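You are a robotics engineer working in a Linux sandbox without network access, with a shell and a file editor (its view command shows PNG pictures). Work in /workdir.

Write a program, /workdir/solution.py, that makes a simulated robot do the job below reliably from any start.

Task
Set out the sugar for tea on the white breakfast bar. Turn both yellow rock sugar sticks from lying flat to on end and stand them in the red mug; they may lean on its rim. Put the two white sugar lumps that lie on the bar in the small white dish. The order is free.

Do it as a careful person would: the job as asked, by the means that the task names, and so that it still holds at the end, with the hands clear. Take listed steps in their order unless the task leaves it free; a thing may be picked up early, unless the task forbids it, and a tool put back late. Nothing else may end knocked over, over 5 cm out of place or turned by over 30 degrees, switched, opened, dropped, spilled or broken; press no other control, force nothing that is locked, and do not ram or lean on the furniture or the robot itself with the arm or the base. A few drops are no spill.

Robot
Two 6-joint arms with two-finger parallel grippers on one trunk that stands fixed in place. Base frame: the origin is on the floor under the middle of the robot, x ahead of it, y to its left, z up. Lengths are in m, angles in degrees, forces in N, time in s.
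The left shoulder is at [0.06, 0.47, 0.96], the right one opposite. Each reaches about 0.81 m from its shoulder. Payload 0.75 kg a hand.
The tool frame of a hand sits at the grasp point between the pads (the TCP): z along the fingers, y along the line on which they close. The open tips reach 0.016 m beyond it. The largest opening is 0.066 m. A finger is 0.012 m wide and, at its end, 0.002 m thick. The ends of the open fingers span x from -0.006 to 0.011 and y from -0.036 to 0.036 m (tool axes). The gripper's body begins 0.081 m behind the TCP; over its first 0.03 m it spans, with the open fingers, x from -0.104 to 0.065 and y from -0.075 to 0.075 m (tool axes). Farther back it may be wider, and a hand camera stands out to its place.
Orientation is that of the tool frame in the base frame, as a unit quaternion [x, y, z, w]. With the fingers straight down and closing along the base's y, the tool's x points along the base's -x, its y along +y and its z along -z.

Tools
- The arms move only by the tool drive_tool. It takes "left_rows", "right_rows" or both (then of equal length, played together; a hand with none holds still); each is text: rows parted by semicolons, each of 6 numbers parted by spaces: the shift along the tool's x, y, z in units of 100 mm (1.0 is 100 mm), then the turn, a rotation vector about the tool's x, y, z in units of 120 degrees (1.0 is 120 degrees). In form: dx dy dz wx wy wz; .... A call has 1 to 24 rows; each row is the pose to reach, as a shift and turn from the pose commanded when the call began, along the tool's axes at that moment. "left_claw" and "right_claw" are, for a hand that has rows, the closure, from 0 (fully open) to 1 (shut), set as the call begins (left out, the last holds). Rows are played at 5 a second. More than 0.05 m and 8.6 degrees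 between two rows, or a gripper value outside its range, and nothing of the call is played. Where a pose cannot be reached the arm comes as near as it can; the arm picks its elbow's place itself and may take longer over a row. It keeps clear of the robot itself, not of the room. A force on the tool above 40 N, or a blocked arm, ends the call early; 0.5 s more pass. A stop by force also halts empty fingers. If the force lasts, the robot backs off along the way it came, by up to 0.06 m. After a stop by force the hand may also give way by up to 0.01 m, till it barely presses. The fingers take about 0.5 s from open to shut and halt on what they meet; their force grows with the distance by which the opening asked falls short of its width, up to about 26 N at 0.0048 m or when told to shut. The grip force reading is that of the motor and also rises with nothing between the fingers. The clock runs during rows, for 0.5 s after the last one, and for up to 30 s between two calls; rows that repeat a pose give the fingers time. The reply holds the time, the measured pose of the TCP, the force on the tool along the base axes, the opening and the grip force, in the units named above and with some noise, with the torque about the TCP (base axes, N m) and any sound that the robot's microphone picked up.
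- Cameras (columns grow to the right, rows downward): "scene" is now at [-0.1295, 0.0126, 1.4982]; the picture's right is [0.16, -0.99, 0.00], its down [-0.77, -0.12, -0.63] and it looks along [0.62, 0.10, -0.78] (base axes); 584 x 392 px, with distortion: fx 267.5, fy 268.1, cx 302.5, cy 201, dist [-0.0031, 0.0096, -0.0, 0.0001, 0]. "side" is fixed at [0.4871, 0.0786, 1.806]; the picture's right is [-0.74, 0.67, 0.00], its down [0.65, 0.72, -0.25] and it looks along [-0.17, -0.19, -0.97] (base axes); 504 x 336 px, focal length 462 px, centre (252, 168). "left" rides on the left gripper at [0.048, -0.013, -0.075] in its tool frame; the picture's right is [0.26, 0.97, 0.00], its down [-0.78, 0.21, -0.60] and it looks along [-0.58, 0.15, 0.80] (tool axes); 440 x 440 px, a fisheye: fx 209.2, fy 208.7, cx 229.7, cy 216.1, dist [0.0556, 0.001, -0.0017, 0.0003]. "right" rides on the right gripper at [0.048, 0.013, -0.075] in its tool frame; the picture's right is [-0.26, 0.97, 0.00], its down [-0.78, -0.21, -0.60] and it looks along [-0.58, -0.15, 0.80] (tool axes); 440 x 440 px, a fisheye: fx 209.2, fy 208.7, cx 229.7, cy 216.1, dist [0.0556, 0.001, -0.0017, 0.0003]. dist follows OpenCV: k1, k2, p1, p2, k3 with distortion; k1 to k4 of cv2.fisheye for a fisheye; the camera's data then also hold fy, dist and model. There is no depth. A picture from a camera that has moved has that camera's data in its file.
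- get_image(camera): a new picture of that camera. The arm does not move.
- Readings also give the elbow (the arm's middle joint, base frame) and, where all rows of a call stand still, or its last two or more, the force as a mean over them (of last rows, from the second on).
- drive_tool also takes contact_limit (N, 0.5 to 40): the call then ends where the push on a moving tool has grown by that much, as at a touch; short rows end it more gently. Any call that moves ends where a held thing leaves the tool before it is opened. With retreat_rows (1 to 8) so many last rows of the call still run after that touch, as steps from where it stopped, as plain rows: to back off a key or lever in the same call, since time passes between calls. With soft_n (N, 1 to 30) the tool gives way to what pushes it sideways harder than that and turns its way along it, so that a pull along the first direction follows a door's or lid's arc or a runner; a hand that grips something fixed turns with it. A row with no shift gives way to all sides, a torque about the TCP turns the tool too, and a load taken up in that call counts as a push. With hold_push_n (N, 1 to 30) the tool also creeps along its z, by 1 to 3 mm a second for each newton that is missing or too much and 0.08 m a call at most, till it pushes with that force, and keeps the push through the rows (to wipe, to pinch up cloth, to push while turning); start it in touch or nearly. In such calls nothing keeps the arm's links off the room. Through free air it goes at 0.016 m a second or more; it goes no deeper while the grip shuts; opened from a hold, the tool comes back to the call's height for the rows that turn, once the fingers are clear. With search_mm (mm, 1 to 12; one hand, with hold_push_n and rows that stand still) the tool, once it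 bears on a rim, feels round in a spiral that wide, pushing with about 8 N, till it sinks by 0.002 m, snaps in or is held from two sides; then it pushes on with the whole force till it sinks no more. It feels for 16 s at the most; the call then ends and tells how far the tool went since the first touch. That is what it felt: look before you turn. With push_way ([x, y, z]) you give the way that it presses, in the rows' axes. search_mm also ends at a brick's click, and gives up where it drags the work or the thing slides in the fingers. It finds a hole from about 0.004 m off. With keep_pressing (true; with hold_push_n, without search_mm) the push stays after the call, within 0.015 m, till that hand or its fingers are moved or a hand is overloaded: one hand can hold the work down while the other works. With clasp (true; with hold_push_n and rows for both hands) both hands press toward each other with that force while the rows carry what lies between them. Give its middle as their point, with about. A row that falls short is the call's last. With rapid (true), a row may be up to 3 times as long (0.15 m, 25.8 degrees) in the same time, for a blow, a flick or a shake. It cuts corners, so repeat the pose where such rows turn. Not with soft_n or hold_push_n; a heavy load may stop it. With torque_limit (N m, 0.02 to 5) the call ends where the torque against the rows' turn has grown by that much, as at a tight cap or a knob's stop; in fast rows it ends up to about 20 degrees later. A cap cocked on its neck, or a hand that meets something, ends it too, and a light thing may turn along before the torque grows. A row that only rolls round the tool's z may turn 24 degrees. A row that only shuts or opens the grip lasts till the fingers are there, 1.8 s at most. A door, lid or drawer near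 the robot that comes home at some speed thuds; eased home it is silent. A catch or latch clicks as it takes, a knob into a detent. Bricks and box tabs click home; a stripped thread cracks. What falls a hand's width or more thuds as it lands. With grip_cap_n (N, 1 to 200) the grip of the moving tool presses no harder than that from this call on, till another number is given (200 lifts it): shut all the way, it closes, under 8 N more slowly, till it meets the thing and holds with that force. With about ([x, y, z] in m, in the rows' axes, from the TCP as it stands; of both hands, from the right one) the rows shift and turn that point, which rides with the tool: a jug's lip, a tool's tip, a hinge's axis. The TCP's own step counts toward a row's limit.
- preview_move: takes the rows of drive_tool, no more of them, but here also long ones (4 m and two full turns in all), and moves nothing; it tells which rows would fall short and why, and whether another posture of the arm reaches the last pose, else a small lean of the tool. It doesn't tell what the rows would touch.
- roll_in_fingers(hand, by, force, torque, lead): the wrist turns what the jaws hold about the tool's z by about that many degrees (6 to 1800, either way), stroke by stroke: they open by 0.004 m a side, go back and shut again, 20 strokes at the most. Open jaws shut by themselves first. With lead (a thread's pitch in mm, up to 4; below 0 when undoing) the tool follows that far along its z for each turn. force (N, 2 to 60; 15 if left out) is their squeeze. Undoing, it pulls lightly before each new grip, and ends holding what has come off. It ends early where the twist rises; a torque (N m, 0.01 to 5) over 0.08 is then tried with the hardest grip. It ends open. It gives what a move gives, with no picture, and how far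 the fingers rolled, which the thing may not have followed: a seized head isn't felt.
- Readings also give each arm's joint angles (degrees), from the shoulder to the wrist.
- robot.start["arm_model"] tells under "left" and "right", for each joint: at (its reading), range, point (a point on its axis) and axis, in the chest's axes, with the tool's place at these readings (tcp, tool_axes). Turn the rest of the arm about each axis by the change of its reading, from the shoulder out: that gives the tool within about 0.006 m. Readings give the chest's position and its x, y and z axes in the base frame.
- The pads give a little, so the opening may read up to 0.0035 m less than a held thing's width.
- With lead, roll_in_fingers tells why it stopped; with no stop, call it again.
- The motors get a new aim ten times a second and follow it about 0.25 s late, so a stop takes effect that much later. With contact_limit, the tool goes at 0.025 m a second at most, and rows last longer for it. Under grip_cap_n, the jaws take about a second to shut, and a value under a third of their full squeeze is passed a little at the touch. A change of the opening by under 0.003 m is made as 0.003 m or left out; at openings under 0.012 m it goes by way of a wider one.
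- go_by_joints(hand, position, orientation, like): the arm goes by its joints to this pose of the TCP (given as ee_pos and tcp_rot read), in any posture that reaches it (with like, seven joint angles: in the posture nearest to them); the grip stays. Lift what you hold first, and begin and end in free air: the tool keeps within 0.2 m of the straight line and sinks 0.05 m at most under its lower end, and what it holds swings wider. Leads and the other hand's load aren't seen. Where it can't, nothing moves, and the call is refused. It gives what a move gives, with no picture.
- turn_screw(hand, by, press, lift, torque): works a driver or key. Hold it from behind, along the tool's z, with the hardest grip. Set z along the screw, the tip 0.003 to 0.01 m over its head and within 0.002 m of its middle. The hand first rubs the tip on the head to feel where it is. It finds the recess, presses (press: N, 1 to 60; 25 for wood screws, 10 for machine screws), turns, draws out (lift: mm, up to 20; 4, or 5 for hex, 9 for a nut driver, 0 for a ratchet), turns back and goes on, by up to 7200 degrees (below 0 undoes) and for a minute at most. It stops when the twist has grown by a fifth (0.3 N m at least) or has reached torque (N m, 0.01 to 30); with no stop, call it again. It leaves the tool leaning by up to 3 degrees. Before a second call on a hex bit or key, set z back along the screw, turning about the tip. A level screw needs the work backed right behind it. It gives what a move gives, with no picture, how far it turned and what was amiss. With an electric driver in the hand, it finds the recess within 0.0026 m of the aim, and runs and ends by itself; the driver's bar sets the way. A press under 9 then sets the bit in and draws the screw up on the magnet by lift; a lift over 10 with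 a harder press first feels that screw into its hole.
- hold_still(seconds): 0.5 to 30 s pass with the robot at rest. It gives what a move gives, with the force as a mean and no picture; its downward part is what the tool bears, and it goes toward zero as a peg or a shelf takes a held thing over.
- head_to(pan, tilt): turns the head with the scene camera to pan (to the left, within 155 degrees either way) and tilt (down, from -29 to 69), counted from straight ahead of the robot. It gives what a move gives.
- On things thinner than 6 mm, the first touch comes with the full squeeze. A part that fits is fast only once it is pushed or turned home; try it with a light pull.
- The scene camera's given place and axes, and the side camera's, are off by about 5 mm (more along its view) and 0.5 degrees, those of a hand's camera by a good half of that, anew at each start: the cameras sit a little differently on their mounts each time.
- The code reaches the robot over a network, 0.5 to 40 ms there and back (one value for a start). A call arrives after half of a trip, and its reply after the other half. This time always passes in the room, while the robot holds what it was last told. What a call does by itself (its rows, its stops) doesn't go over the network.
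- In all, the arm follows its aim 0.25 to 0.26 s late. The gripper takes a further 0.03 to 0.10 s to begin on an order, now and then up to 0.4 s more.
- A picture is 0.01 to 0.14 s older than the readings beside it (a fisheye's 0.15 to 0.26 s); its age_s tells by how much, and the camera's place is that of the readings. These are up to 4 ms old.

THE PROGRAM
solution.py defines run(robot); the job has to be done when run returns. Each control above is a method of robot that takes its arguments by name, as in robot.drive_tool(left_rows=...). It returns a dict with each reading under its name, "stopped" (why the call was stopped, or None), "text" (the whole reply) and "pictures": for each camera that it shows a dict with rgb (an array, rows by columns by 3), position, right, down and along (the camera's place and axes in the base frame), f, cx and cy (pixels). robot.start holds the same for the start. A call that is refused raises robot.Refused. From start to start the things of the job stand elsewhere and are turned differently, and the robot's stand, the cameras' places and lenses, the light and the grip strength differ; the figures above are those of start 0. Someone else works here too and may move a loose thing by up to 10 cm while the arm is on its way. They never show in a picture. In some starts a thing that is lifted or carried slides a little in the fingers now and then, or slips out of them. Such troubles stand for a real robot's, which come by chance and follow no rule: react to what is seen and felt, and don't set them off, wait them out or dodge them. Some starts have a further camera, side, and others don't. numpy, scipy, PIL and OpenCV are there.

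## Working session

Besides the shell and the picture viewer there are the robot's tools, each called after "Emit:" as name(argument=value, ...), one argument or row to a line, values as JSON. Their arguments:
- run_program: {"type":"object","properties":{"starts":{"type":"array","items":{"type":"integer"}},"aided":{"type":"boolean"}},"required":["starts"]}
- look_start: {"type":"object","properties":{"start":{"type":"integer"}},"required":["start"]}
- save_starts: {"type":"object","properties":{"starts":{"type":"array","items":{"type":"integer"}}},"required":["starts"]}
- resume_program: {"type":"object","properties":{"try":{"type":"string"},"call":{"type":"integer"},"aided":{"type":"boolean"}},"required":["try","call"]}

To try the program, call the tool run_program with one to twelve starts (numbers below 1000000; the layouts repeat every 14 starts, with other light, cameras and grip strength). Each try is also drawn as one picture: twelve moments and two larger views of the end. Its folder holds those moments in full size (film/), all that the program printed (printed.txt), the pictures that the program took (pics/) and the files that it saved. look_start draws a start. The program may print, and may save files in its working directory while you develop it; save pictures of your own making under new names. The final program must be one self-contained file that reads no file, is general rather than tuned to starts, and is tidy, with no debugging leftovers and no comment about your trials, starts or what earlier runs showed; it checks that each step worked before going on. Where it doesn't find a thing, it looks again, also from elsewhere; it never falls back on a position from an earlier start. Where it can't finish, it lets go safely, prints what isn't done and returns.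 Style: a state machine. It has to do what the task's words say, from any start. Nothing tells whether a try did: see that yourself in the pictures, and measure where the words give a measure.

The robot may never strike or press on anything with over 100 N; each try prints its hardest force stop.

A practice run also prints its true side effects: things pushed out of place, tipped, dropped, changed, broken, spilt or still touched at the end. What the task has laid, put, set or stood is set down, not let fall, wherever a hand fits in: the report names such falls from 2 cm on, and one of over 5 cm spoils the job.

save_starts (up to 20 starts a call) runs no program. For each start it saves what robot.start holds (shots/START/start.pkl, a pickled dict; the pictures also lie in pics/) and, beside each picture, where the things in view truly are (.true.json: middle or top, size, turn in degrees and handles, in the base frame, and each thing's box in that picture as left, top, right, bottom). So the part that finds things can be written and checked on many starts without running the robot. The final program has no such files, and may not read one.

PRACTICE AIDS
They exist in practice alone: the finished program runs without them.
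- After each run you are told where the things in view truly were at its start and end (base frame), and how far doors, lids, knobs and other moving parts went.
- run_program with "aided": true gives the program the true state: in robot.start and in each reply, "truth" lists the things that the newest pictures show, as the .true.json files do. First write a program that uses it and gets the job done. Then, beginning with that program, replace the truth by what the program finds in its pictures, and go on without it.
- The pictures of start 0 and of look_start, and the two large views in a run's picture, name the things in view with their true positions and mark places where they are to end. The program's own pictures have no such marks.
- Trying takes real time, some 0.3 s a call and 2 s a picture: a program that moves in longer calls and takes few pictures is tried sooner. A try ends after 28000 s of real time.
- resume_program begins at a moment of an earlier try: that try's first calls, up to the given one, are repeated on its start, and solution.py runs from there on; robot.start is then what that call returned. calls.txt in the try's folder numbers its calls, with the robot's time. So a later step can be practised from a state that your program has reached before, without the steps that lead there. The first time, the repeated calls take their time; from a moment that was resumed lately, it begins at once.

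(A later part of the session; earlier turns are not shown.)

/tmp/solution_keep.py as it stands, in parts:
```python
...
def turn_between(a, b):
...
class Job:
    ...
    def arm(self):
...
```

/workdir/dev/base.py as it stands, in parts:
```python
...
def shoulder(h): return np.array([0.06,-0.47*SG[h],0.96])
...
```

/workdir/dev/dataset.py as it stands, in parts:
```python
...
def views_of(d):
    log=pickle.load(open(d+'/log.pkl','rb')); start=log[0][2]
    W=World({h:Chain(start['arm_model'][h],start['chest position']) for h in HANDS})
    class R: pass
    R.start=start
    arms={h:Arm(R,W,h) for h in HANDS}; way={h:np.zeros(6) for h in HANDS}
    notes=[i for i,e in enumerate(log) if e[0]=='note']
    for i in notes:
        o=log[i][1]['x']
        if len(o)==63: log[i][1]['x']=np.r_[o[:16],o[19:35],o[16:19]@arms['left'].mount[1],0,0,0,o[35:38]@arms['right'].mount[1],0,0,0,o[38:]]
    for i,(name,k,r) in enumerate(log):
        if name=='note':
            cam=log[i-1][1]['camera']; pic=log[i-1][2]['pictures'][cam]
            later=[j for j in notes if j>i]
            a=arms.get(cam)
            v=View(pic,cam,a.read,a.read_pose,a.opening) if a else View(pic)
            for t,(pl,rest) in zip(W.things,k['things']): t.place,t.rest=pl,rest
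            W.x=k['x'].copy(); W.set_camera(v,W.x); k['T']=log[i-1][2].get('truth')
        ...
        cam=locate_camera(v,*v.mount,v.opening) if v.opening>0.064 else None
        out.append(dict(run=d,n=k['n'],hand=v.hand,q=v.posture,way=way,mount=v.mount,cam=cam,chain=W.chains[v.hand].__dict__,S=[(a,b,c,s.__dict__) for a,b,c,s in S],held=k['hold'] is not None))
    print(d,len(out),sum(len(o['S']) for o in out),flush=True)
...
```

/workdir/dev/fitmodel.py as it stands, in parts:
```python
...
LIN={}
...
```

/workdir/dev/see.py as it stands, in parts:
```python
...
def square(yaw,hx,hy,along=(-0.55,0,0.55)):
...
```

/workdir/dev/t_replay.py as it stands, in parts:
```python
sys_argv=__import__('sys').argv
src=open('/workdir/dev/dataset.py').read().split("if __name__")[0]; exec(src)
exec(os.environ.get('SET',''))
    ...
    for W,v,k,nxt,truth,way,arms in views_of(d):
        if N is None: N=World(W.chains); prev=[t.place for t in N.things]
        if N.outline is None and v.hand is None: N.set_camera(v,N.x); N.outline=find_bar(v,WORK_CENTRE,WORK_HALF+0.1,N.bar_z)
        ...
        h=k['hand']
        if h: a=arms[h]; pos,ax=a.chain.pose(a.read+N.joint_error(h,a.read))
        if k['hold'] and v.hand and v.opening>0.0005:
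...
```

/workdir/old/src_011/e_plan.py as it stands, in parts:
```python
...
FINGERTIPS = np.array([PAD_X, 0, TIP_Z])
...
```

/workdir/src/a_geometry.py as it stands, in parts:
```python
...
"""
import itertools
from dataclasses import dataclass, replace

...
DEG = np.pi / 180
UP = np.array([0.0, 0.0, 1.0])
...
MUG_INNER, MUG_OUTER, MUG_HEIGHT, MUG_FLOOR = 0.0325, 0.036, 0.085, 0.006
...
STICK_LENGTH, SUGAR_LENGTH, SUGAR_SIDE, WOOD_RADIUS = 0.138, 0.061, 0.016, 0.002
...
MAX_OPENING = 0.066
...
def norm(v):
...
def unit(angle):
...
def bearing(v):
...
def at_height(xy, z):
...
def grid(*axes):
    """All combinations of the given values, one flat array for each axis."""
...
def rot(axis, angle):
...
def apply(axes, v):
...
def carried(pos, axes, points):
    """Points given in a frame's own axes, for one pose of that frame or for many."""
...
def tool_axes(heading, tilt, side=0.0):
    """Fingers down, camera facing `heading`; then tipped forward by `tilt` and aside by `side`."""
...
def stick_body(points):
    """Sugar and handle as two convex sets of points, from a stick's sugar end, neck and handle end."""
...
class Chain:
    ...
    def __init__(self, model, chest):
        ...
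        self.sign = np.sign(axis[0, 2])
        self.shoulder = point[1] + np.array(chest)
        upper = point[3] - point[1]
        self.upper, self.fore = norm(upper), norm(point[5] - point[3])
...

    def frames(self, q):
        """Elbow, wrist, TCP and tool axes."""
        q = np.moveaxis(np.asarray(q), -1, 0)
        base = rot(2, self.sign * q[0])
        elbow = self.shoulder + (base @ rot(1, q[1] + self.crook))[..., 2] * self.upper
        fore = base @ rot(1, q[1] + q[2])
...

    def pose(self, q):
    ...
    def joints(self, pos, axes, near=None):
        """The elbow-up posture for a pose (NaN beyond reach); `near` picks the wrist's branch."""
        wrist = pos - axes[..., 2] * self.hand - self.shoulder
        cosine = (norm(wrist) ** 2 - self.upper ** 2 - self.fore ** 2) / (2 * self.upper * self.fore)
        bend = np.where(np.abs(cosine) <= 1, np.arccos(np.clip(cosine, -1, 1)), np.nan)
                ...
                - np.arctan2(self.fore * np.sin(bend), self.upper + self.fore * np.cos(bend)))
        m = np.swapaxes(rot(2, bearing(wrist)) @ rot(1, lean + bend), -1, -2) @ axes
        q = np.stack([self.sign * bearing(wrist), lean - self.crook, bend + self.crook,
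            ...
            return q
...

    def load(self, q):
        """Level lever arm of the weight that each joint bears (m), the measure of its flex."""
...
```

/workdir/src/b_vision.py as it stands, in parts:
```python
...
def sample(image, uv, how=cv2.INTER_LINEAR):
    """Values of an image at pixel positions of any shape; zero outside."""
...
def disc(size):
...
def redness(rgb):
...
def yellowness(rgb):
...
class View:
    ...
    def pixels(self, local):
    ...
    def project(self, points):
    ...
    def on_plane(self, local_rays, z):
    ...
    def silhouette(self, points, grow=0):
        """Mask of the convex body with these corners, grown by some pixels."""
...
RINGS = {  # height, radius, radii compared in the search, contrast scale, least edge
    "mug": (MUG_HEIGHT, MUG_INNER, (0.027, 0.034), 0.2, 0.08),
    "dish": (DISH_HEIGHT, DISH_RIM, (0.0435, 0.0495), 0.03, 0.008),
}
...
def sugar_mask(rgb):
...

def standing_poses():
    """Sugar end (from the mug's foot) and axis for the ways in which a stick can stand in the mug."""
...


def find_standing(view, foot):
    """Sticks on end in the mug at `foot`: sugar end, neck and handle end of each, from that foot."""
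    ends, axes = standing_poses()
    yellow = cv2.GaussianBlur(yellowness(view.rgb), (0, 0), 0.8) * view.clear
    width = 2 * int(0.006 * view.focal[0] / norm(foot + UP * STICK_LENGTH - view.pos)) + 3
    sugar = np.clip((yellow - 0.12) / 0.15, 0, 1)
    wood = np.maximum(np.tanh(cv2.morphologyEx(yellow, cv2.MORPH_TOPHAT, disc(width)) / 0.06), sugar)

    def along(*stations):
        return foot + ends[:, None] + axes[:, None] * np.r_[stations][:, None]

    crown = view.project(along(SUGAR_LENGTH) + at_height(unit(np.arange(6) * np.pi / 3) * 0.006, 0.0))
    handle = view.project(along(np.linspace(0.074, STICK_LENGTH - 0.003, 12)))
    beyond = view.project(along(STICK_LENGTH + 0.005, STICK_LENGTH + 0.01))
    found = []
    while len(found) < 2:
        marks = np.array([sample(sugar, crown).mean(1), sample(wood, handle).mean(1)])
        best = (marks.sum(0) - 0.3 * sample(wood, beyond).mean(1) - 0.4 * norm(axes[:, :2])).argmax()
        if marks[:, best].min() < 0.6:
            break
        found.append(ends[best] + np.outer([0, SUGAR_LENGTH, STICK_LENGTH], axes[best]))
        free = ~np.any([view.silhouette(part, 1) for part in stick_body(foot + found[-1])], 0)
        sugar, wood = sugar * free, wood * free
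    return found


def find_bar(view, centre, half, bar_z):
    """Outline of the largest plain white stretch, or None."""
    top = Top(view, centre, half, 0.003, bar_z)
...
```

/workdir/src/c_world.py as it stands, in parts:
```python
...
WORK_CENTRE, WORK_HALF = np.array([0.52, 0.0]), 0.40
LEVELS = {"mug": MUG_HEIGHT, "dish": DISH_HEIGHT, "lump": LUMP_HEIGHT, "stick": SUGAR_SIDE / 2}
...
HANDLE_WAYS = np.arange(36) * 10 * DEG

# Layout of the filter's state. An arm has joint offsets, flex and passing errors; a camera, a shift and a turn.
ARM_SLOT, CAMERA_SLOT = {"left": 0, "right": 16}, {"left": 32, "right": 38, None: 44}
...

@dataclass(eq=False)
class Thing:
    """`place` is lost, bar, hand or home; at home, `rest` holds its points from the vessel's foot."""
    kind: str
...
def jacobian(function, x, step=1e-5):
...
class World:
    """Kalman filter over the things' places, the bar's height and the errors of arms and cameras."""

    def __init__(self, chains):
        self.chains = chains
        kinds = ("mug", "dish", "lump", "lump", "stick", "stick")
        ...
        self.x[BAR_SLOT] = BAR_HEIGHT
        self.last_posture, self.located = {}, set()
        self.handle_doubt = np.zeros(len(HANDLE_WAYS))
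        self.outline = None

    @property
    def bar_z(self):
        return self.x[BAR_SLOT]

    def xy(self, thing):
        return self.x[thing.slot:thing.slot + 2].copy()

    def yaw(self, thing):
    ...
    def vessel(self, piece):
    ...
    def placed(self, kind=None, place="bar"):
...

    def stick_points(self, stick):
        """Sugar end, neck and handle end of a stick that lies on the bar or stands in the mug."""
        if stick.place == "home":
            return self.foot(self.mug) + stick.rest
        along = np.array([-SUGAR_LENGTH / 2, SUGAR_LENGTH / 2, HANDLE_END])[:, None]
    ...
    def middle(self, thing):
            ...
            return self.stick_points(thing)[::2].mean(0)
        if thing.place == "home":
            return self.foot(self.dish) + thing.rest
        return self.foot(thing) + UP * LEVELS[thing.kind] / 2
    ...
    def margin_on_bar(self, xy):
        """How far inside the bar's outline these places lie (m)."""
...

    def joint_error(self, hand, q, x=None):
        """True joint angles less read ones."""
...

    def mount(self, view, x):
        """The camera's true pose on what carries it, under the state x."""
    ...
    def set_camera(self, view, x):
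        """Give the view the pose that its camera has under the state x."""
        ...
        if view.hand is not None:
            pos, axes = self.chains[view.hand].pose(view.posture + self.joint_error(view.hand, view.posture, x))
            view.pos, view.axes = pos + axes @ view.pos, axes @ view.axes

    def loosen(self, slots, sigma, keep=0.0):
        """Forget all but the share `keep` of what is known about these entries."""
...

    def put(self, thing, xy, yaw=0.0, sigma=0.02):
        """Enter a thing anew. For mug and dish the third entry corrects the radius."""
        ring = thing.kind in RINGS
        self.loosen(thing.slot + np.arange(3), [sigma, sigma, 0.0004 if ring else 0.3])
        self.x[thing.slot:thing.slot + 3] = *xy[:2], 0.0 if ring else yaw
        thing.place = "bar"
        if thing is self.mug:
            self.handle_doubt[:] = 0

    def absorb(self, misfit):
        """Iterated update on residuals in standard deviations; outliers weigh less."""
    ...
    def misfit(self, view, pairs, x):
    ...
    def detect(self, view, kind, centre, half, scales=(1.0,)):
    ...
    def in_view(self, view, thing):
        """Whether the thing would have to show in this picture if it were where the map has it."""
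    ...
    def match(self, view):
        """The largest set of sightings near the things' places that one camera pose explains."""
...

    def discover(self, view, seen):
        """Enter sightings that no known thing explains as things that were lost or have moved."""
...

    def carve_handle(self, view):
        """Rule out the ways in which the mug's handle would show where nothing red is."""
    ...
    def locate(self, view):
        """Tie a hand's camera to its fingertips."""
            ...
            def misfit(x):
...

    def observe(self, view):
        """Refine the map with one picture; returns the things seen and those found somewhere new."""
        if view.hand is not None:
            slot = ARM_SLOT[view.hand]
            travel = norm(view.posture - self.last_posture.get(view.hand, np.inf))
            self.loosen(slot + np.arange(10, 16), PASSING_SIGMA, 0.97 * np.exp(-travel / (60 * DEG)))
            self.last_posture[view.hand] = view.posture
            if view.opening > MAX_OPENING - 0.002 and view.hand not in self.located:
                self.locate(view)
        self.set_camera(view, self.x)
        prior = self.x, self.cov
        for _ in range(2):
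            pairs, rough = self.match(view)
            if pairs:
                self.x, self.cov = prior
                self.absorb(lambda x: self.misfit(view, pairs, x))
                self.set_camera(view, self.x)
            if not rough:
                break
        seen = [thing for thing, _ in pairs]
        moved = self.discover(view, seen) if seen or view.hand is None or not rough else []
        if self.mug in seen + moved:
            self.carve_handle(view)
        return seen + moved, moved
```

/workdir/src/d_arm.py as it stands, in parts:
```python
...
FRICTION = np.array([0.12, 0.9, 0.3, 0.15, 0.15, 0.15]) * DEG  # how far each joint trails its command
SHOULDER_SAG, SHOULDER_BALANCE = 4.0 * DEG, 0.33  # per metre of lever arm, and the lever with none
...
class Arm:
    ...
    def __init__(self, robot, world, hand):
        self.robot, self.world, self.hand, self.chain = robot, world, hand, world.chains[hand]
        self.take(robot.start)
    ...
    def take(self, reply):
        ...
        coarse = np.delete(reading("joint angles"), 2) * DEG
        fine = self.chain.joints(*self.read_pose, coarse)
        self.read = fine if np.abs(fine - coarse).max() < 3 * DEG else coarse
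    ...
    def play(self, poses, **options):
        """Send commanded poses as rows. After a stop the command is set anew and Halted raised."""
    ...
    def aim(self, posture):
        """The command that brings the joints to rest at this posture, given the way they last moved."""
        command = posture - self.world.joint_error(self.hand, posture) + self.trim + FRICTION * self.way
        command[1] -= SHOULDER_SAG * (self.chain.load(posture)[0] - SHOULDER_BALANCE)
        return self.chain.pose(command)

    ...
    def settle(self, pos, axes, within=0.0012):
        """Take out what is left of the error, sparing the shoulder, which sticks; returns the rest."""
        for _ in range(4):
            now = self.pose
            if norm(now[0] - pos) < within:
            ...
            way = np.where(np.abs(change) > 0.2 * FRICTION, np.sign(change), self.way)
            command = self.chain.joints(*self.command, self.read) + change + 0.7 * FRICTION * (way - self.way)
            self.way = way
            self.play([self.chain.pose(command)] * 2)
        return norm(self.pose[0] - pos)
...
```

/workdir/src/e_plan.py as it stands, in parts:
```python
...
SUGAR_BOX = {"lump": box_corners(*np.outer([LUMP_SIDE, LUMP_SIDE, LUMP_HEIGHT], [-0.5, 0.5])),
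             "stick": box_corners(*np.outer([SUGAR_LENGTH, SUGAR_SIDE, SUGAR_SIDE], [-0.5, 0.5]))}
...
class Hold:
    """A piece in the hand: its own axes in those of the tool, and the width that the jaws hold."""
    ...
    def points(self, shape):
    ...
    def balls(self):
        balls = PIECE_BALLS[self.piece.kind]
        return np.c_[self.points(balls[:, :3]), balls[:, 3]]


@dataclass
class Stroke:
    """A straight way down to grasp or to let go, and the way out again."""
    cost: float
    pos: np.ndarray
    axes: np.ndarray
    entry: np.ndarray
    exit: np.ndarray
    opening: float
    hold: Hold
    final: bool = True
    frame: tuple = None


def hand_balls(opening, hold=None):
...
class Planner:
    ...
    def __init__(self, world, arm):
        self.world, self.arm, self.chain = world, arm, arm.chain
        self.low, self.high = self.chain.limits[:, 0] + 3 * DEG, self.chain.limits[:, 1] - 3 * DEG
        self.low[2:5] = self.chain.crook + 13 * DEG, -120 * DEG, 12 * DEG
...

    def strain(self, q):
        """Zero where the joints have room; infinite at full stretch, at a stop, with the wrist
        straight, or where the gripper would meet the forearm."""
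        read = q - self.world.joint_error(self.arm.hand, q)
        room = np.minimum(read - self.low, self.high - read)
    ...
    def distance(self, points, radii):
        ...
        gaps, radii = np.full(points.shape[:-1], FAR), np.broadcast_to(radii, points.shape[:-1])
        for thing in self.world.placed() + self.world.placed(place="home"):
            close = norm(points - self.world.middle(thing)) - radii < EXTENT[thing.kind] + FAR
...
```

```bash
cd /workdir; export OMP_NUM_THREADS=1; cat > /tmp/t8.py <<'EOF'
exec(open('/workdir/dev/fit2.py').read())
B={'s':[2.5,0.6,0.6,1.5,1,1],'base':5,'baser':0.5}
def tcpJ(c,q):
    def tw(x): return c.pose(x)[0]
    Jq=jacobian(tw,q)[1]; S=np.array([0.6,0.8,0.9,2.2,1.7,3.5])*np.array(B['s'])*DEG
    return np.c_[Jq*S,np.zeros((3,6)),np.eye(3)*B['base']*0.001,np.cross(np.eye(3),c.pose(q)[0]-c.shoulder).T*B['baser']*DEG]
def des(c,o,J):
    q=o['q']; S=np.array([0.6,0.8,0.9,2.2,1.7,3.5])*np.array(B['s'])*DEG
    def tw(x):
        p,a=c.pose(x); p0,a0=c.pose(q); return np.r_[p,turn_between(a0,a)]
    K=J[:,:6]@np.linalg.inv(jacobian(tw,q)[1])
    return np.c_[J[:,:6]*S,J[:,6:9]*0.003,J[:,9:]*0.3*DEG,K[:,:3]*B['base']*0.001,(K[:,3:]+K[:,:3]@np.cross(np.eye(3),c.pose(q)[0]-c.shoulder).T)*B['baser']*DEG]
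def run(ref=None,sig=1,show=False):
  tot=[]
  for key,(c,L) in LIN.items():
    A=np.concatenate([des(c,o,J) for o,r,J in L]); r=np.concatenate([r for o,r,J in L]); C=np.eye(A.shape[1])
    def post(xy,z,t): 
        p=at_height(np.array(xy)*[1,np.sign(c.shoulder[1])],z); return c.joints(p,tool_axes(bearing(p-c.shoulder),t*DEG))
    if ref:
        H=np.concatenate([tcpJ(c,post(*x)) for x in ref])/sig; C=np.linalg.inv(np.eye(len(C))+H.T@H)
    K=A@C@A.T+np.eye(len(r)); a=np.linalg.solve(K,r); tot.append(0.5*r@a+0.5*np.linalg.slogdet(K)[1]); p=-C@A.T@a
    if show: print(key[0][-6:],key[1],'chi2 %.2f'%(r@a/len(r)),p[:6]*np.array([0.6,0.8,0.9,2.2,1.7,3.5])*B['s'],p[12:15]*B['base'],p[15:17]*B['baser'],*[tcpJ(c,post(*x))@p*1000 for x in [((.5,.1),.95,0),((.5,.1),.95,40),((.3,.15),1.1,0),((.45,.4),1.0,0)]])
  return np.array(tot)
b=run(show=True); print(b.sum())
for ref in [[((.5,.1),.95,0)],[((.5,.1),.95,25)],[((.3,.15),1.1,0)],[((.45,.4),1.0,0)],[((.45,.4),1.0,25)],[((.5,.1),.95,0),((.45,.4),1.0,0)]]:
    print(ref,[round((run(ref,s)-b).sum(),1) for s in (0.002,0.004,0.007)])
EOF
python3 /tmp/t8.py /tmp/d1.pkl /tmp/d2.pkl
```

```text
start0 left chi2 0.44 [-0.6  0.2  0.1  2.2  1.7  0.6] [7.  1.4 3.9] [ 0.4 -0.2] [1.9 5.  0.2] [ 5.2  7.1 -3.8] [0.9 3.3 0.6] [ 0.3 -0.6  2.6]
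start0 right chi2 0.41 [-0.1 -0.  -0.3  0.8  1.8 -0.6] [ 6.6 -1.3 -2.5] [0.1 0. ] [ 1.1 -3.5 -0.7] [ 3.6 -3.1 -4.1] [ 1.6 -4.5 -0.6] [ 1.4 -0.1 -1.1]
start1 left chi2 0.58 [-0.1  0.1  0.   0.6 -0.9  1.3] [-0.3  0.1  1. ] [ 0.3 -0.2] [ 1.6 -2.4 -1.2] [ 1.6 -1.1  0.8] [ 0.4 -4.1 -1.2] [ 2.5 -1.8  0.6]
start1 right chi2 0.72 [ 0.2  0.  -0.1  0.2 -2.6 -3.3] [-7.1 -1.1  1.5] [-0.2  0.3] [-1.6  6.7 -1.4] [-2.8  5.2  4.7] [-2.4  8.  -0.2] [ 2.1  2.6 -0.1]
start2 left chi2 0.46 [-0.5  0.1  0.2  1.6 -0.5  3.8] [-0.6 -0.2  4. ] [ 0.2 -0. ] [ 0.7 -1.   1.5] [1.8 1.6 2.3] [-0.9 -2.9  1.8] [ 0.3 -2.2  2.5]
start2 right chi2 0.39 [-0.5 -0.1 -0.1  1.9 -0.7  2.3] [-2.4 -1.5  0.3] [0.3 0.2] [-0.8  0.7  1.3] [ 1.  -1.9  3.1] [-2.3  1.3  1.7] [ 0.1  1.3 -0. ]
start3 left chi2 0.99 [ 0.   0.3 -0.4 -1.1  2.6 -1.5] [ 7.8 -3.4  6.6] [-0.2  0.7] [3.4 4.5 1.6] [ 4.6  1.2 -3.5] [7.9 5.2 4.8] [1.7 1.5 2. ]
start3 right chi2 1.97 [ 1.2  0.3  0.8 -6.  -1.5 -2.8] [-3.4 11.5  5.7] [-0.1  0. ] [ 3.2  8.8 -2.4] [-5.9 14.5 -0.8] [ 7.7  8.2 -1.4] [ 0.3  0.9 -0.9]
start4 right chi2 0.65 [-1.9 -0.5  0.8  6.7 -0.3  2.9] [ 1.9 -4.6  1.1] [0.5 0.4] [ 0.6 -3.7  3.3] [  6.3 -13.9   2.4] [-5.2 -2.8  2.4] [-1.9  2.9 -1. ]
start5 right chi2 0.53 [ 0.5 -0.5 -0.2 -2.3 -1.6  2.1] [-7.2  3.9 -0.3] [0.6 1. ] [-1.5  6.2  2.4] [-4.6  8.8  6.4] [1.2 3.8 3.7] [ 0.1  0.5 -1.4]
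638.1228310357242
[((0.5, 0.1), 0.95, 0)] [np.float64(-14.7), np.float64(-23.3), np.float64(-16.7)]
[((0.5, 0.1), 0.95, 25)] [np.float64(-0.8), np.float64(-19.5), np.float64(-15.3)]
[((0.3, 0.15), 1.1, 0)] [np.float64(0.0), np.float64(-15.9), np.float64(-12.7)]
[((0.45, 0.4), 1.0, 0)] [np.float64(-38.6), np.float64(-27.1), np.float64(-16.5)]
[((0.45, 0.4), 1.0, 25)] [np.float64(-32.0), np.float64(-24.5), np.float64(-15.1)]
[((0.5, 0.1), 0.95, 0), ((0.45, 0.4), 1.0, 0)] [np.float64(-25.1), np.float64(-32.1), np.float64(-23.5)]
```

```bash
cd /workdir; python3 - <<'EOF'
p='src/a_geometry.py'; s=open(p).read()
s=s.replace("import itertools\n","import copy\nimport itertools\nfrom contextlib import suppress\n")
s=s.replace("        self.shoulder = point[1] + np.array(chest)\n","        self.shoulder, self.seat = point[1] + np.array(chest), np.eye(3)\n")
s=s.replace('''    def frames(self, q):''','''    def reseated(self, shift, tilt):
        """The same arm with its base shifted, and tilted about x and y."""
        other = copy.copy(self)
        other.shoulder, other.seat = self.shoulder + shift, rot(0, tilt[0]) @ rot(1, tilt[1])
        return other

    def frames(self, q):''')
s=s.replace("        base = rot(2, self.sign * q[0])\n","        base = self.seat @ rot(2, self.sign * q[0])\n")
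s=s.replace("        wrist = pos - axes[..., 2] * self.hand - self.shoulder\n","        wrist = (pos - axes[..., 2] * self.hand - self.shoulder) @ self.seat\n")
s=s.replace("np.swapaxes(rot(2, bearing(wrist)) @","np.swapaxes(self.seat @ rot(2, bearing(wrist)) @")
s=s[:s.index("    def load(self, q):")]+'''    def lever(self, q):
        """Level distance from the shoulder to the hand's weight, in the plane of the arm (m)."""
        _, wrist, pos, _ = self.frames(q)
        return ((wrist + pos) / 2 - self.shoulder)[:2] @ unit(self.sign * q[0])
'''
open(p,'w').write(s)

p='src/c_world.py'; s=open(p).read()
a=s.index("# Layout of the filter's state"); b=s.index("@dataclass(eq=False)")
s=s[:a]+'''# Layout of the filter's state. An arm has six joint offsets and a shift and tilt of its base;
# a camera has a shift and a turn; a thing has x, y and its yaw.
ARM_SLOT, CAMERA_SLOT = {"left": 0, "right": 11}, {"left": 22, "right": 28, None: 34}
BAR_SLOT, THING_SLOT = 40, 41
ARM_SIGMA = np.r_[np.array([1.5, 0.5, 0.6, 3.3, 2.0, 3.0]) * DEG, 0.007, 0.007, 0.005, [0.5 * DEG] * 2]
ARM_DRIFT = np.array([0.01, 0.015, 0.015, 0.04, 0.04, 0.04]) * DEG
HAND_CAMERA_SIGMA = np.r_[[0.003] * 3, [0.3 * DEG] * 3]
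HEAD_CAMERA_SIGMA = np.r_[0.005, 0.005, 0.008, [0.5 * DEG] * 3]
BAR_SIGMA, MID_REACH, MID_REACH_SIGMA = 0.0015, np.array([0.4, 0.0, 0.04]), 0.003

NEW_SCORE = {"mug": 0.36, "dish": 0.75, "lump": 0.85, "stick": 0.0}  # to believe a sighting in a new place
SHIFTED = 0.008  # a thing found this far from its place has been moved


'''+s[b:]
s=s.replace('''    """`place` is lost, bar, hand or home; at home, `rest` holds its points from the vessel's foot."""''','''    """`place` is lost, bar, hand or home; once put in its vessel, `rest` holds its points from that foot."""''')
s=s.replace('''    def __init__(self, chains):
        self.chains = chains''','''    def __init__(self, models):
        self.models = models''')
s=s.replace('''        self.last_posture, self.located = {}, set()
        self.handle_doubt = np.zeros(len(HANDLE_WAYS))
        self.outline = None
''','''        self.located, self.ghosts, self.outline = set(), [], None
        self.handle_doubt = np.zeros(len(HANDLE_WAYS))
        for hand, model in models.items():  # in the middle of its reach, an arm reads its TCP's place well
            middle = model.shoulder + MID_REACH
            read = model.joints(middle, tool_axes(0, 0))
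            self.absorb(lambda x: (self.tool(hand, read, x)[0] - middle) / MID_REACH_SIGMA)
''')
s=s.replace('''        if stick.place == "home":
            return self.foot(self.mug) + stick.rest''','''        if stick.rest is not None:
            return self.foot(self.mug) + stick.rest''')
s=s.replace('''        if thing.place == "home":
            return self.foot(self.dish) + thing.rest''','''        if thing.rest is not None:
            return self.foot(self.dish) + thing.rest''')
s=s.replace('''    def stick_points(self, stick):''','''    def obstacles(self):
        return [t for t in self.things if t.place == "bar" or t.rest is not None]

    def stick_points(self, stick):''')
a=s.index("    def joint_error("); b=s.index("    def mount(")
s=s[:a]+'''    def offsets(self, hand, x=None):
        """True joint angles less read ones."""
        return (self.x if x is None else x)[ARM_SLOT[hand]:][:6]

    def chain(self, hand, x=None):
        """The arm's kinematics from its true base."""
        own = (self.x if x is None else x)[ARM_SLOT[hand]:]
        return self.models[hand].reseated(own[6:9], own[9:11])

    def tool(self, hand, read, x):
        """The tool's true pose at these joint readings, under the state x."""
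        return self.chain(hand, x).pose(read + self.offsets(hand, x))

'''+s[b:]
s=s.replace("self.chains[view.hand].pose(view.posture + self.joint_error(view.hand, view.posture, x))","self.tool(view.hand, view.posture, x)")
a=s.index("    def loosen("); b=s.index("    def absorb(")
s=s[:a]+'''    def put(self, thing, xy, yaw=0.0, sigma=0.02):
        """Enter a thing anew. For mug and dish the third entry corrects the radius."""
        ring, slots = thing.kind in RINGS, thing.slot + np.arange(3)
        self.cov[slots] = self.cov[:, slots] = 0
        self.cov[slots, slots] = np.square([sigma, sigma, 0.0004 if ring else 0.3])
        self.x[slots] = *xy[:2], 0.0 if ring else yaw
        thing.place, thing.rest = "bar", None

'''+s[b:]
s=s.replace("self.cov[slots] = self.cov[:, slots] = 0","self.cov[slots], self.cov[:, slots] = 0, 0")
a=s.index("    def discover("); b=s.index("    def carve_handle(")
s=s[:a]+'''    def credible(self, view, found):
        """Whether a sighting is good enough to enter a thing in a new place."""
        coarse = view.hand is None
        if coarse and any(kind == found.kind and norm(xy - found.xy) < 0.015 for kind, xy in self.ghosts):
            return False
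        margin = (0.02 if coarse else 0.003) if found.kind == "lump" else 0.0
        return found.score > NEW_SCORE[found.kind] and self.margin_on_bar(found.xy) > margin

    def discover(self, view, seen):
        """Enter sightings that no known thing explains; returns the things entered and how far each moved."""
        shifts, centre, half = {}, WORK_CENTRE, WORK_HALF
        if view.hand is not None:
            centre, half = view.pos[:2] + view.axes[:2, 2] * 0.1, 0.22
        for kind in LEVELS:
            wanted = [t for t in self.things if t.kind == kind and t not in seen and (
                t.place == "lost" or (t.place == "bar" and (kind != "lump" or self.in_view(view, t))))]
            for found in sorted(self.detect(view, kind, centre, half) if wanted else [], key=lambda s: -s.score):
                explained = any(norm(self.xy(t) - found.xy) < 0.013 for t in self.placed(kind) if t not in wanted)
                if not wanted or explained or not self.credible(view, found):
                    continue
                thing = min(wanted, key=lambda t: norm(self.xy(t) - found.xy) if t.place == "bar" else 0.13)
                wanted.remove(thing)
                shift = norm(self.xy(thing) - found.xy) if thing.place == "bar" else np.inf
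                if view.hand is not None or shift > SHIFTED:
                    self.put(thing, found.xy, found.yaw)
                    self.absorb(lambda x: self.misfit(view, [(thing, found)], x))
                    self.set_camera(view, self.x)
                    shifts[thing] = shift
        return shifts

'''+s[b:]
a=s.index("    def observe(")
s=s[:a]+'''    def observe(self, view):
        """Refine the map with one picture; returns the things seen and those found somewhere new."""
        if view.hand is not None:
            joints = ARM_SLOT[view.hand] + np.arange(6)
            self.cov[joints, joints] += ARM_DRIFT ** 2
            if view.opening > MAX_OPENING - 0.002 and view.hand not in self.located:
                self.locate(view)
        self.set_camera(view, self.x)
        prior = self.x, self.cov
        for _ in range(2):
            pairs, rough = self.match(view)
            if pairs:
                self.x, self.cov = prior
                self.absorb(lambda x: self.misfit(view, pairs, x))
                self.set_camera(view, self.x)
            if not rough:
                break
        seen = [thing for thing, _ in pairs]
        shifts = self.discover(view, seen) if seen or view.hand is None or not rough else {}
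        seen, moved = seen + list(shifts), [thing for thing in shifts if shifts[thing] > SHIFTED]
        if self.mug in moved:
            self.handle_doubt[:] = 0
        if self.mug in seen:
            self.carve_handle(view)
        return seen, moved

    def contents(self, view, vessel):
        """The pieces that this picture shows in the vessel, each as its `rest`."""
        return (find_standing if vessel is self.mug else find_dished)(view, self.foot(vessel))

    def fill(self, vessel, rests):
        """Enter these as all that the vessel holds; a piece put there but not among them is lost."""
        free = [t for t in self.pieces if self.vessel(t) is vessel and t.place in ("home", "lost")]
        for index, piece in enumerate(sorted(free, key=lambda t: t.rest is None)):
            piece.place, piece.rest = ("home", rests[index]) if index < len(rests) else ("lost", piece.rest)

    def mug_stands(self, view):
        """Whether the mug's wall shows red wherever this picture should have it."""
        foot = self.foot(self.mug)
        way, height = grid(bearing(view.pos - foot) + np.linspace(-50, 50, 9) * DEG, np.linspace(0.03, 0.075, 5))
        uv = view.project(foot + at_height(unit(way) * MUG_OUTER, height))
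        free = sample(view.clear, uv) > 0.5
        return (sample(redness(view.rgb), uv) > 0.15)[free].sum() >= 0.6 * free.sum()
'''
open(p,'w').write(s)

p='src/d_arm.py'; s=open(p).read()
s=s.replace("self.robot, self.world, self.hand, self.chain = robot, world, hand, world.chains[hand]","self.robot, self.world, self.hand, self.model = robot, world, hand, world.models[hand]")
s=s.replace("fine = self.chain.joints(*self.read_pose, coarse)","fine = self.model.joints(*self.read_pose, coarse)")
s=s.replace('''    @property
    def posture(self):
        return self.read + self.world.joint_error(self.hand, self.read)''','''    @property
    def chain(self):
        return self.world.chain(self.hand)

    @property
    def posture(self):
        return self.read + self.world.offsets(self.hand)''')
s=s.replace('''        command = posture - self.world.joint_error(self.hand, posture) + self.trim + FRICTION * self.way
        command[1] -= SHOULDER_SAG * (self.chain.load(posture)[0] - SHOULDER_BALANCE)
        return self.chain.pose(command)''','''        command = posture - self.world.offsets(self.hand) + self.trim + FRICTION * self.way
        command[1] -= SHOULDER_SAG * (self.model.lever(posture) - SHOULDER_BALANCE)
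        return self.model.pose(command)''')
s=s.replace("command = self.chain.joints(*self.command, self.read)","command = self.model.joints(*self.command, self.read)")
s=s.replace("self.play([self.chain.pose(command)] * 2)","self.play([self.model.pose(command)] * 2)")
s=s.replace("        for _ in range(4):\n            now = self.pose","        for _ in range(3):\n            now = self.pose")
open(p,'w').write(s)

p='src/e_plan.py'; s=open(p).read()
s=s.replace('''        self.world, self.arm, self.chain = world, arm, arm.chain
''','''        self.world, self.arm = world, arm
''')
s=s.replace('''    def strain(self, q):''','''    @property
    def chain(self):
        return self.arm.chain

    def strain(self, q):''')
s=s.replace("read = q - self.world.joint_error(self.arm.hand, q)","read = q - self.world.offsets(self.arm.hand)")
s=s.replace('''for thing in self.world.placed() + self.world.placed(place="home"):''','''for thing in self.world.obstacles():''')
open(p,'w').write(s)

# development tools
p='dev/dataset.py'; s=open(p).read()
s=s.replace('''        if len(o)==63: log[i][1]['x']=np.r_[o[:16],o[19:35],o[16:19]@arms['left'].mount[1],0,0,0,o[35:38]@arms['right'].mount[1],0,0,0,o[38:]]
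''','''        if len(o)==63:
            def conv(h,own):
                c=W.models[h]; q=log[i][1].get('q')
                return np.r_[own[:6]+own[10:16],np.zeros(5)]
            log[i][1]['x']=np.r_[conv('left',o[:16]),conv('right',o[19:35]),o[16:19]@arms['left'].mount[1],0,0,0,o[35:38]@arms['right'].mount[1],0,0,0,o[38:]]
''')
s=s.replace("W.chains[v.hand].__dict__","W.models[v.hand].__dict__")
open(p,'w').write(s)
p='dev/t_replay.py'; s=open(p).read()
s=s.replace("World(W.chains)","World(W.models)").replace("a.chain.pose(a.read+N.joint_error(h,a.read))","N.tool(h,a.read,N.x)")
open(p,'w').write(s)
EOF
export OMP_NUM_THREADS=1; time V=1 dev/two.sh dev/t_replay.py runs/011_start*
```

```text
_start0 24 lump put err [-1.2  0.9  0.7]
_start0 51 lump put err [-1.3  1.  -1.4]
_start0 66 right moved stick bar [81.4 23.1] 
_start0 104 stick put err [ 0.8 -0.8  4.6]
_start0 133 stick put err [1.7 1.8 1. ]
runs/011_start0 bar -0.3 radii [0.1 0.3]
_start1 58 lump put err [-0.2 -0.5  1. ]
_start1 86 lump put err [ 2.2 -1.9  2.3]
_start1 116 stick put err [-6.3 -3.7  4.7]
_start1 147 right moved stick bar [ 27.  -85.3] 
_start1 162 stick put err [-4.4  0.5  3.1]
runs/011_start1 bar -0.2 radii [0.7 0.1]
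_start2 39 lump put err [ 0.7 -0.2  0.7]
_start2 72 lump put err [ 0.3 -1.2  3.2]
_start2 134 stick put err [-3.3 -0.3  2.7]
runs/011_start2 bar -0.6 radii [-0.3  0.4]
grasp y,z mean [-0.3  0.2] rms [0.5 1.1] max [1.  2.7] | put mean [-1.  -0.4  2.1] rms [2.7 1.5 2.7] max [6.3 3.7 4.7] moved 2
_start3 23 lump put err [ 0.6 -1.8  1.1]
_start3 50 lump put err [ 2.4 -0.1  0.3]
_start3 79 stick put err [-3.  -0.5  3.6]
_start3 132 stick put err [-2.5 -3.7  0. ]
_start3 137 right moved mug bar [-23.4 -13.3] 
runs/011_start3 bar 0.1 radii [0.1 1.1]
_start4 36 lump put err [ 1.7  1.3 -0.6]
_start4 63 lump put err [ 2.1  1.1 -0.8]
_start4 89 stick put err [ 0.2 -1.8  0.5]
_start4 117 stick put err [ 1.1  0.7 -0.9]
runs/011_start4 bar -0.1 radii [0.4 0.2]
_start5 24 lump put err [ 1.   0.5 -0.4]
_start5 52 lump put err [ 0.5  0.  -2. ]
_start5 108 stick put err [2.1 1.5 1.4]
runs/011_start5 bar 0.3 radii [0.3 0.3]
grasp y,z mean [-0.4  0.1] rms [1.1 1.5] max [2.1 2.8] | put mean [ 0.6 -0.2  0.2] rms [1.8 1.5 1.4] max [3.  3.7 3.6] moved 1
real	2m16.979s
user	3m33.445s
sys	0m9.114s
```

```bash
cd /workdir; python3 - <<'EOF'
p='src/b_vision.py'; s=open(p).read()
s=s.replace('''def standing_poses():''','''def sugar_cover(view, bodies):
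    """For each convex body, its yellow less its other pixels, as a share of the first body's pixels."""
    yellow = sugar_mask(view.rgb)
    enclosed = cv2.morphologyEx(yellow.astype(np.uint8), cv2.MORPH_CLOSE, disc(3 if view.hand is None else 25))
    glint = (enclosed > 0) & (view.raw[..., 0] > 245)
    votes = np.where(yellow | glint, 1, -view.clear)
    return np.array([votes[view.silhouette(body)].sum() for body in bodies]) / max(view.silhouette(bodies[0]).sum(), 9)


def standing_poses():''')
a=s.index("def find_standing("); b=s.index("def find_bar(")
s=s[:a]+'''def find_standing(view, foot):
    """Sticks on end in the mug at `foot`: sugar end, neck and handle end of each, from that foot."""
    ends, axes = standing_poses()
    yellow = cv2.GaussianBlur(yellowness(view.rgb), (0, 0), 0.8) * view.clear
    width = 2 * int(0.006 * view.focal[0] / norm(foot + UP * STICK_LENGTH - view.pos)) + 3
    sugar = np.clip((yellow - 0.12) / 0.15, 0, 1)
    wood = np.maximum(np.tanh(cv2.morphologyEx(yellow, cv2.MORPH_TOPHAT, disc(width)) / 0.06), sugar)

    def along(*stations):
        return foot + ends[:, None] + axes[:, None] * np.r_[stations][:, None]

    crown = along(SUGAR_LENGTH) + at_height(unit(np.arange(6) * np.pi / 3) * 0.006, 0.0)
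    at_rim = view.on_plane((crown - view.pos) @ view.axes, foot[2] + MUG_HEIGHT)
    shows, crown = norm((at_rim - foot)[..., :2]) < MUG_INNER - 0.001, view.project(crown)
    handle = view.project(along(np.linspace(0.08, STICK_LENGTH - 0.003, 12)))
    beyond = view.project(along(STICK_LENGTH + 0.005, STICK_LENGTH + 0.01))
    found, free = [], ~view.held
    while len(found) < 2:
        marks = np.array([np.where(shows, sample(sugar * free, crown), 0.5).mean(1), sample(wood * free, handle).mean(1)])
        best = (marks.sum(0) - 0.3 * sample(wood * free, beyond).mean(1) - 0.4 * norm(axes[:, :2])).argmax()
        if marks[:, best].min() < 0.55:
            break
        found.append(ends[best] + np.outer([0, SUGAR_LENGTH, STICK_LENGTH], axes[best]))
        free = free & ~np.any([view.silhouette(part, 1) for part in stick_body(foot + found[-1])], 0)
    return found


'''+s[b:]
open(p,'w').write(s)
p='src/e_plan.py'; s=open(p).read()
s=s.replace('''        return np.c_[self.points(balls[:, :3]), balls[:, 3]]
''','''        return np.c_[self.points(balls[:, :3]), balls[:, 3]]

    def refit(self, views, tool):
        """Follow a stick that has swung or slid between the pads; returns whether it has."""
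        swing, slide, sink = grid(np.r_[0, -9:0:3, 2:30:2, 30:100:4] * DEG, np.array([0, -3, 3, 6, 10, 15]) * 0.001,
                                  np.array([0, -3, 3]) * 0.001)
        along, pivot = self.axes[:, 0], FINGERTIPS - [0, 0, 0.007]
        pivot = self.pos + along * ((pivot - self.pos) @ along)
        shift = self.pos - pivot - along * slide[:, None] - self.axes[:, 2] * sink[:, None]
        pos, axes = pivot + apply(rot(1, -swing), shift), rot(1, -swing) @ self.axes
        bodies = carried(*tool, carried(pos, axes, SUGAR_BOX["stick"]))
        fit = sum(sugar_cover(view, bodies) * (1 if view.hand else 0.15) for view in views)
        fit -= 0.03 * np.sqrt(np.abs(swing) / 0.1 + np.abs(slide) / 0.004 + np.abs(sink) / 0.002)
        best = fit.argmax() if fit.max() > fit[0] + 0.03 else 0
        self.pos, self.axes = pos[best], axes[best]
        return best > 0
''')
open(p,'w').write(s)
EOF
cat > dev/t_hold.py <<'EOF'
sys_argv=__import__('sys').argv
src=open('/workdir/dev/dataset.py').read().split("if __name__")[0]; exec(src)
for d in sys.argv[2:]:
    for W,v,k,nxt,truth,way,arms in views_of(d):
        if not k['hold'] or k['piece']<4 or k['state']=='set_down' or arms[k['hand']].opening<0.0005 or not v.hand: continue
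        a=arms[k['hand']]; pos,ax=a.pose
        hp,ha,w=k['hold']; out=[]
        far=lambda p,A:p-A[:,0]*SUGAR_LENGTH/2
        pad=hp+ha[:,0]*((FINGERTIPS-[0,0,0.007]-hp)@ha[:,0]); t0=time.time()
        for ang,sl in ((0,0),(-8,0),(-20,0),(0,-0.006)):
            R=rot(1,-ang*DEG); h=Hold(None,pad+R@(hp-pad-ha[:,0]*sl),R@ha,w); ch=h.refit([v],(pos,ax))
            out.append('%s%s'%('*' if ch else ' ',((far(h.pos,h.axes)-far(hp,ha))*1000)[::2].round().astype(int)))
        print(d[-1],k['n'],k['state'],'tilt %.0f'%np.degrees(np.arctan2(-ha[2,0],-ha[0,0])),*out,'%.1fs'%((time.time()-t0)/4))
EOF
dev/two.sh dev/t_hold.py runs/011_start*
```

```text
0 73 grasp tilt -20  [0 0] *[0 0] *[1 2]  [-6  2] 0.3s
0 75 grasp tilt -20  [0 0] *[0 0] *[1 2]  [-6  2] 0.3s
0 95 grasp tilt 25  [0 0] *[0 0] *[0 0] *[0 0] 0.3s
0 97 grasp tilt 25  [0 0]  [  5 -13] *[0 0] *[0 0] 0.3s
0 100 carry tilt 25  [0 0] *[0 0] *[0 0] *[0 0] 0.3s
0 123 grasp tilt 25  [0 0] *[2 9] *[2 9] *[0 8] 0.4s
0 125 grasp tilt 25 *[2 9] *[2 9] *[3 8] *[2 5] 0.4s
0 127 carry tilt 25 *[-2 11] *[-2 11] *[-2 10] *[-1 11] 0.4s
1 105 grasp tilt 25  [0 0] *[3 1] *[1 4] *[2 5] 0.4s
1 107 grasp tilt 25  [0 0]  [  5 -13] *[3 1] *[0 0] 0.4s
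1 110 carry tilt 25  [0 0] *[0 0] *[0 0] *[0 0] 0.4s
1 132 grasp tilt -20  [0 0]  [-2 -4] *[-2  4] *[-2  4] 0.4s
1 134 grasp tilt -20  [0 0]  [-2 -4] *[-2  4] *[-2  4] 0.4s
1 153 grasp tilt 30  [0 0] *[-2  3] *[-2  3] *[-2  3] 0.4s
1 155 grasp tilt 30  [0 0] *[-2  3] *[-2  3] *[-2  3] 0.4s
1 157 carry tilt 30 *[-2  3] *[-2  3] *[-2  3]  [-5 -3] 0.4s
2 88 grasp tilt -5  [0 0] *[0 8] *[0 8] *[0 8] 0.4s
2 90 grasp tilt -5  [0 0] *[0 8] *[0 8] *[0 8] 0.4s
2 93 carry tilt -5  [0 0] *[0 4] *[0 4] *[0 4] 0.4s
2 96 carry tilt -5  [0 0] *[0 4] *[0 4] *[0 4] 0.4s
2 99 carry tilt -5  [0 0] *[0 8] *[0 8] *[0 8] 0.4s
2 102 carry tilt -5  [0 0] *[0 4] *[0 4] *[0 4] 0.4s
2 124 grasp tilt 25  [0 0] *[0 0] *[0 0] *[0 0] 0.4s
2 126 grasp tilt 25  [0 0]  [  5 -13] *[ 1 -3] *[0 0] 0.4s
2 129 carry tilt 25  [0 0] *[0 0] *[0 0] *[0 0] 0.4s
2 151 grasp tilt 25  [0 0] *[1 4] *[1 4] *[0 0] 0.3s
3 67 grasp tilt 25  [0 0] *[-1  8] *[0 7] *[0 8] 0.3s
3 69 grasp tilt 25  [0 0] *[-1  8] *[0 7] *[0 8] 0.3s
3 71 carry tilt 25  [0 0] *[0 0] *[0 0] *[0 0] 0.3s
3 99 grasp tilt -0  [0 0]  [ 0 -4]  [ -2 -10] *[0 0] 0.3s
3 101 grasp tilt -0  [0 0]  [ 0 -4]  [ -2 -10] *[0 0] 0.3s
3 118 grasp tilt 25  [0 0] *[1 4] *[1 4] *[2 5] 0.4s
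3 120 grasp tilt 25  [0 0] *[1 4] *[1 4] *[2 5] 0.4s
3 123 carry tilt 25  [0 0] *[0 0] *[-1  3] *[0 0] 0.4s
3 126 carry tilt 25  [0 0] *[0 0] *[0 0] *[0 0] 0.4s
4 79 grasp tilt -0  [0 0] *[0 0] *[0 0] *[0 0] 0.4s
4 81 grasp tilt -0  [0 0] *[0 0] *[0 0] *[0 0] 0.4s
4 84 carry tilt -0 *[15  0] *[  9 -14] *[  9 -14] *[  8 -14] 0.4s
4 108 grasp tilt 20  [0 0] *[0 8] *[0 7]  [-6 -2] 0.4s
4 110 grasp tilt 20  [0 0] *[0 8] *[0 7] *[1 8] 0.4s
4 112 carry tilt 20  [0 0] *[0 0] *[0 0] *[0 0] 0.4s
5 68 grasp tilt 25  [0 0] *[1 4] *[1 4] *[2 5] 0.4s
5 70 grasp tilt 25  [0 0] *[1 4] *[1 4] *[2 5] 0.4s
5 98 grasp tilt 25  [0 0]  [  5 -13] *[ 1 -3] *[0 0] 0.5s
5 100 grasp tilt 25  [0 0] *[0 0] *[0 0] *[0 0] 0.5s
5 103 carry tilt 25  [0 0] *[0 0] *[0 0] *[0 0] 0.4s
```

```bash
cd /workdir; python3 - <<'EOF'
p='src/b_vision.py'; s=open(p).read()
a=s.index("    yellow = sugar_mask(view.rgb)\n    enclosed"); b=s.index("    return np.array([votes[")
s=s[:a]+'''    votes = np.clip((yellowness(view.rgb) - 0.15) / 0.06, -1, 1)
    enclosed = cv2.morphologyEx(votes, cv2.MORPH_CLOSE, disc(3 if view.hand is None else 41))
    votes = np.where(view.raw[..., 0] > 245, enclosed, votes) * view.clear  # a glint counts as what encloses it
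'''+s[b:]
open(p,'w').write(s)
p='src/e_plan.py'; s=open(p).read()
s=s.replace("fit -= 0.03 * np.sqrt","fit -= 0.025 * np.sqrt").replace("best = fit.argmax() if fit.max() > fit[0] + 0.03 else 0","best = fit.argmax()")
open(p,'w').write(s)
EOF
dev/two.sh dev/t_hold.py runs/011_start*
```

```text
0 73 grasp tilt -20  [0 0] *[0 0] *[0 0] *[0 0] 0.4s
0 75 grasp tilt -20  [0 0] *[0 0] *[0 0] *[0 0] 0.4s
0 95 grasp tilt 25  [0 0] *[0 0] *[0 0] *[0 0] 0.4s
0 97 grasp tilt 25  [0 0] *[ 0 -7] *[ 0 -8] *[-1 -6] 0.3s
0 100 carry tilt 25  [0 0] *[ 0 -7] *[ 0 -8] *[-1 -6] 0.5s
0 123 grasp tilt 25 *[1 4] *[1 4] *[1 4] *[-2  3] 0.4s
0 125 grasp tilt 25 *[1 4] *[1 4] *[1 4] *[2 5] 0.5s
0 127 carry tilt 25 *[-3  6] *[-2 11] *[-2 10] *[-3  6] 0.4s
1 105 grasp tilt 25  [0 0] *[ 1 -3] *[ 1 -3] *[0 0] 0.3s
1 107 grasp tilt 25  [0 0] *[ 1 -3] *[ 1 -3] *[ 1 -3] 0.4s
1 110 carry tilt 25  [0 0] *[0 0] *[0 0] *[0 0] 0.4s
1 132 grasp tilt -20  [0 0] *[ 0 -1] *[ 0 -1] *[0 0] 0.3s
1 134 grasp tilt -20  [0 0] *[-1 -3] *[-1 -2] *[-2  4] 0.4s
1 153 grasp tilt 30  [0 0] *[0 0] *[0 0] *[-3 -1] 0.5s
1 155 grasp tilt 30  [0 0] *[-2  3] *[-2  3] *[-2  3] 0.4s
1 157 carry tilt 30 *[-3 -2] *[-3 -2] *[-2 -2] *[-3 -1] 0.4s
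2 88 grasp tilt -5 *[0 8] *[0 8] *[0 8] *[0 8] 0.4s
2 90 grasp tilt -5 *[0 4] *[0 4] *[0 4] *[0 4] 0.5s
2 93 carry tilt -5  [0 0] *[0 0] *[0 0] *[0 0] 0.5s
2 96 carry tilt -5  [0 0] *[0 4] *[0 0] *[0 4] 0.4s
2 99 carry tilt -5 *[0 8] *[0 8] *[0 8] *[-3  8] 0.4s
2 102 carry tilt -5  [0 0] *[0 4] *[0 4] *[0 0] 0.4s
2 124 grasp tilt 25  [0 0] *[0 0] *[0 0] *[0 0] 0.4s
2 126 grasp tilt 25 *[ 2 -5] *[ 0 -7] *[ 0 -8] *[-1 -6] 0.5s
2 129 carry tilt 25  [0 0] *[ 1 -3] *[ 1 -3] *[-1 -6] 0.4s
2 151 grasp tilt 25  [0 0] *[0 0] *[0 0] *[0 0] 0.4s
3 67 grasp tilt 25  [0 0] *[0 0] *[0 0] *[0 0] 0.5s
3 69 grasp tilt 25  [0 0] *[0 0] *[0 0] *[0 0] 0.4s
3 71 carry tilt 25  [0 0] *[ 1 -3] *[ 0 -8] *[-1 -6] 0.5s
3 99 grasp tilt -0  [0 0]  [ 0 -4] *[ 0 -1] *[0 0] 0.4s
3 101 grasp tilt -0  [0 0]  [ 0 -4] *[0 0] *[0 0] 0.5s
3 118 grasp tilt 25  [0 0] *[ 1 -3] *[ 1 -3] *[0 0] 0.5s
3 120 grasp tilt 25  [0 0] *[ 1 -3] *[ 1 -3] *[0 0] 0.4s
3 123 carry tilt 25  [0 0] *[-1 -4] *[-1 -5] *[-1 -6] 0.4s
3 126 carry tilt 25  [0 0] *[0 0] *[0 0] *[-1 -6] 0.4s
4 79 grasp tilt -0  [0 0] *[0 0] *[0 0] *[0 0] 0.4s
4 81 grasp tilt -0  [0 0] *[0 0] *[0 0] *[0 0] 0.4s
4 84 carry tilt -0  [0 0] *[ 0 -4] *[ 0 -4] *[0 0] 0.5s
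4 108 grasp tilt 20  [0 0] *[2 4] *[2 4] *[0 0] 0.4s
4 110 grasp tilt 20  [0 0] *[2 4] *[2 4] *[0 0] 0.4s
4 112 carry tilt 20  [0 0] *[ 1 -3] *[0 0] *[0 0] 0.4s
5 68 grasp tilt 25  [0 0] *[0 0] *[0 0] *[0 0] 0.4s
5 70 grasp tilt 25  [0 0] *[0 0] *[0 0] *[0 0] 0.4s
5 98 grasp tilt 25  [0 0] *[ 1 -3] *[0 0] *[0 0] 0.4s
5 100 grasp tilt 25  [0 0] *[0 0] *[0 0] *[0 0] 0.4s
5 103 carry tilt 25  [0 0] *[-1 -4] *[0 0] *[-1 -6] 0.4s
```

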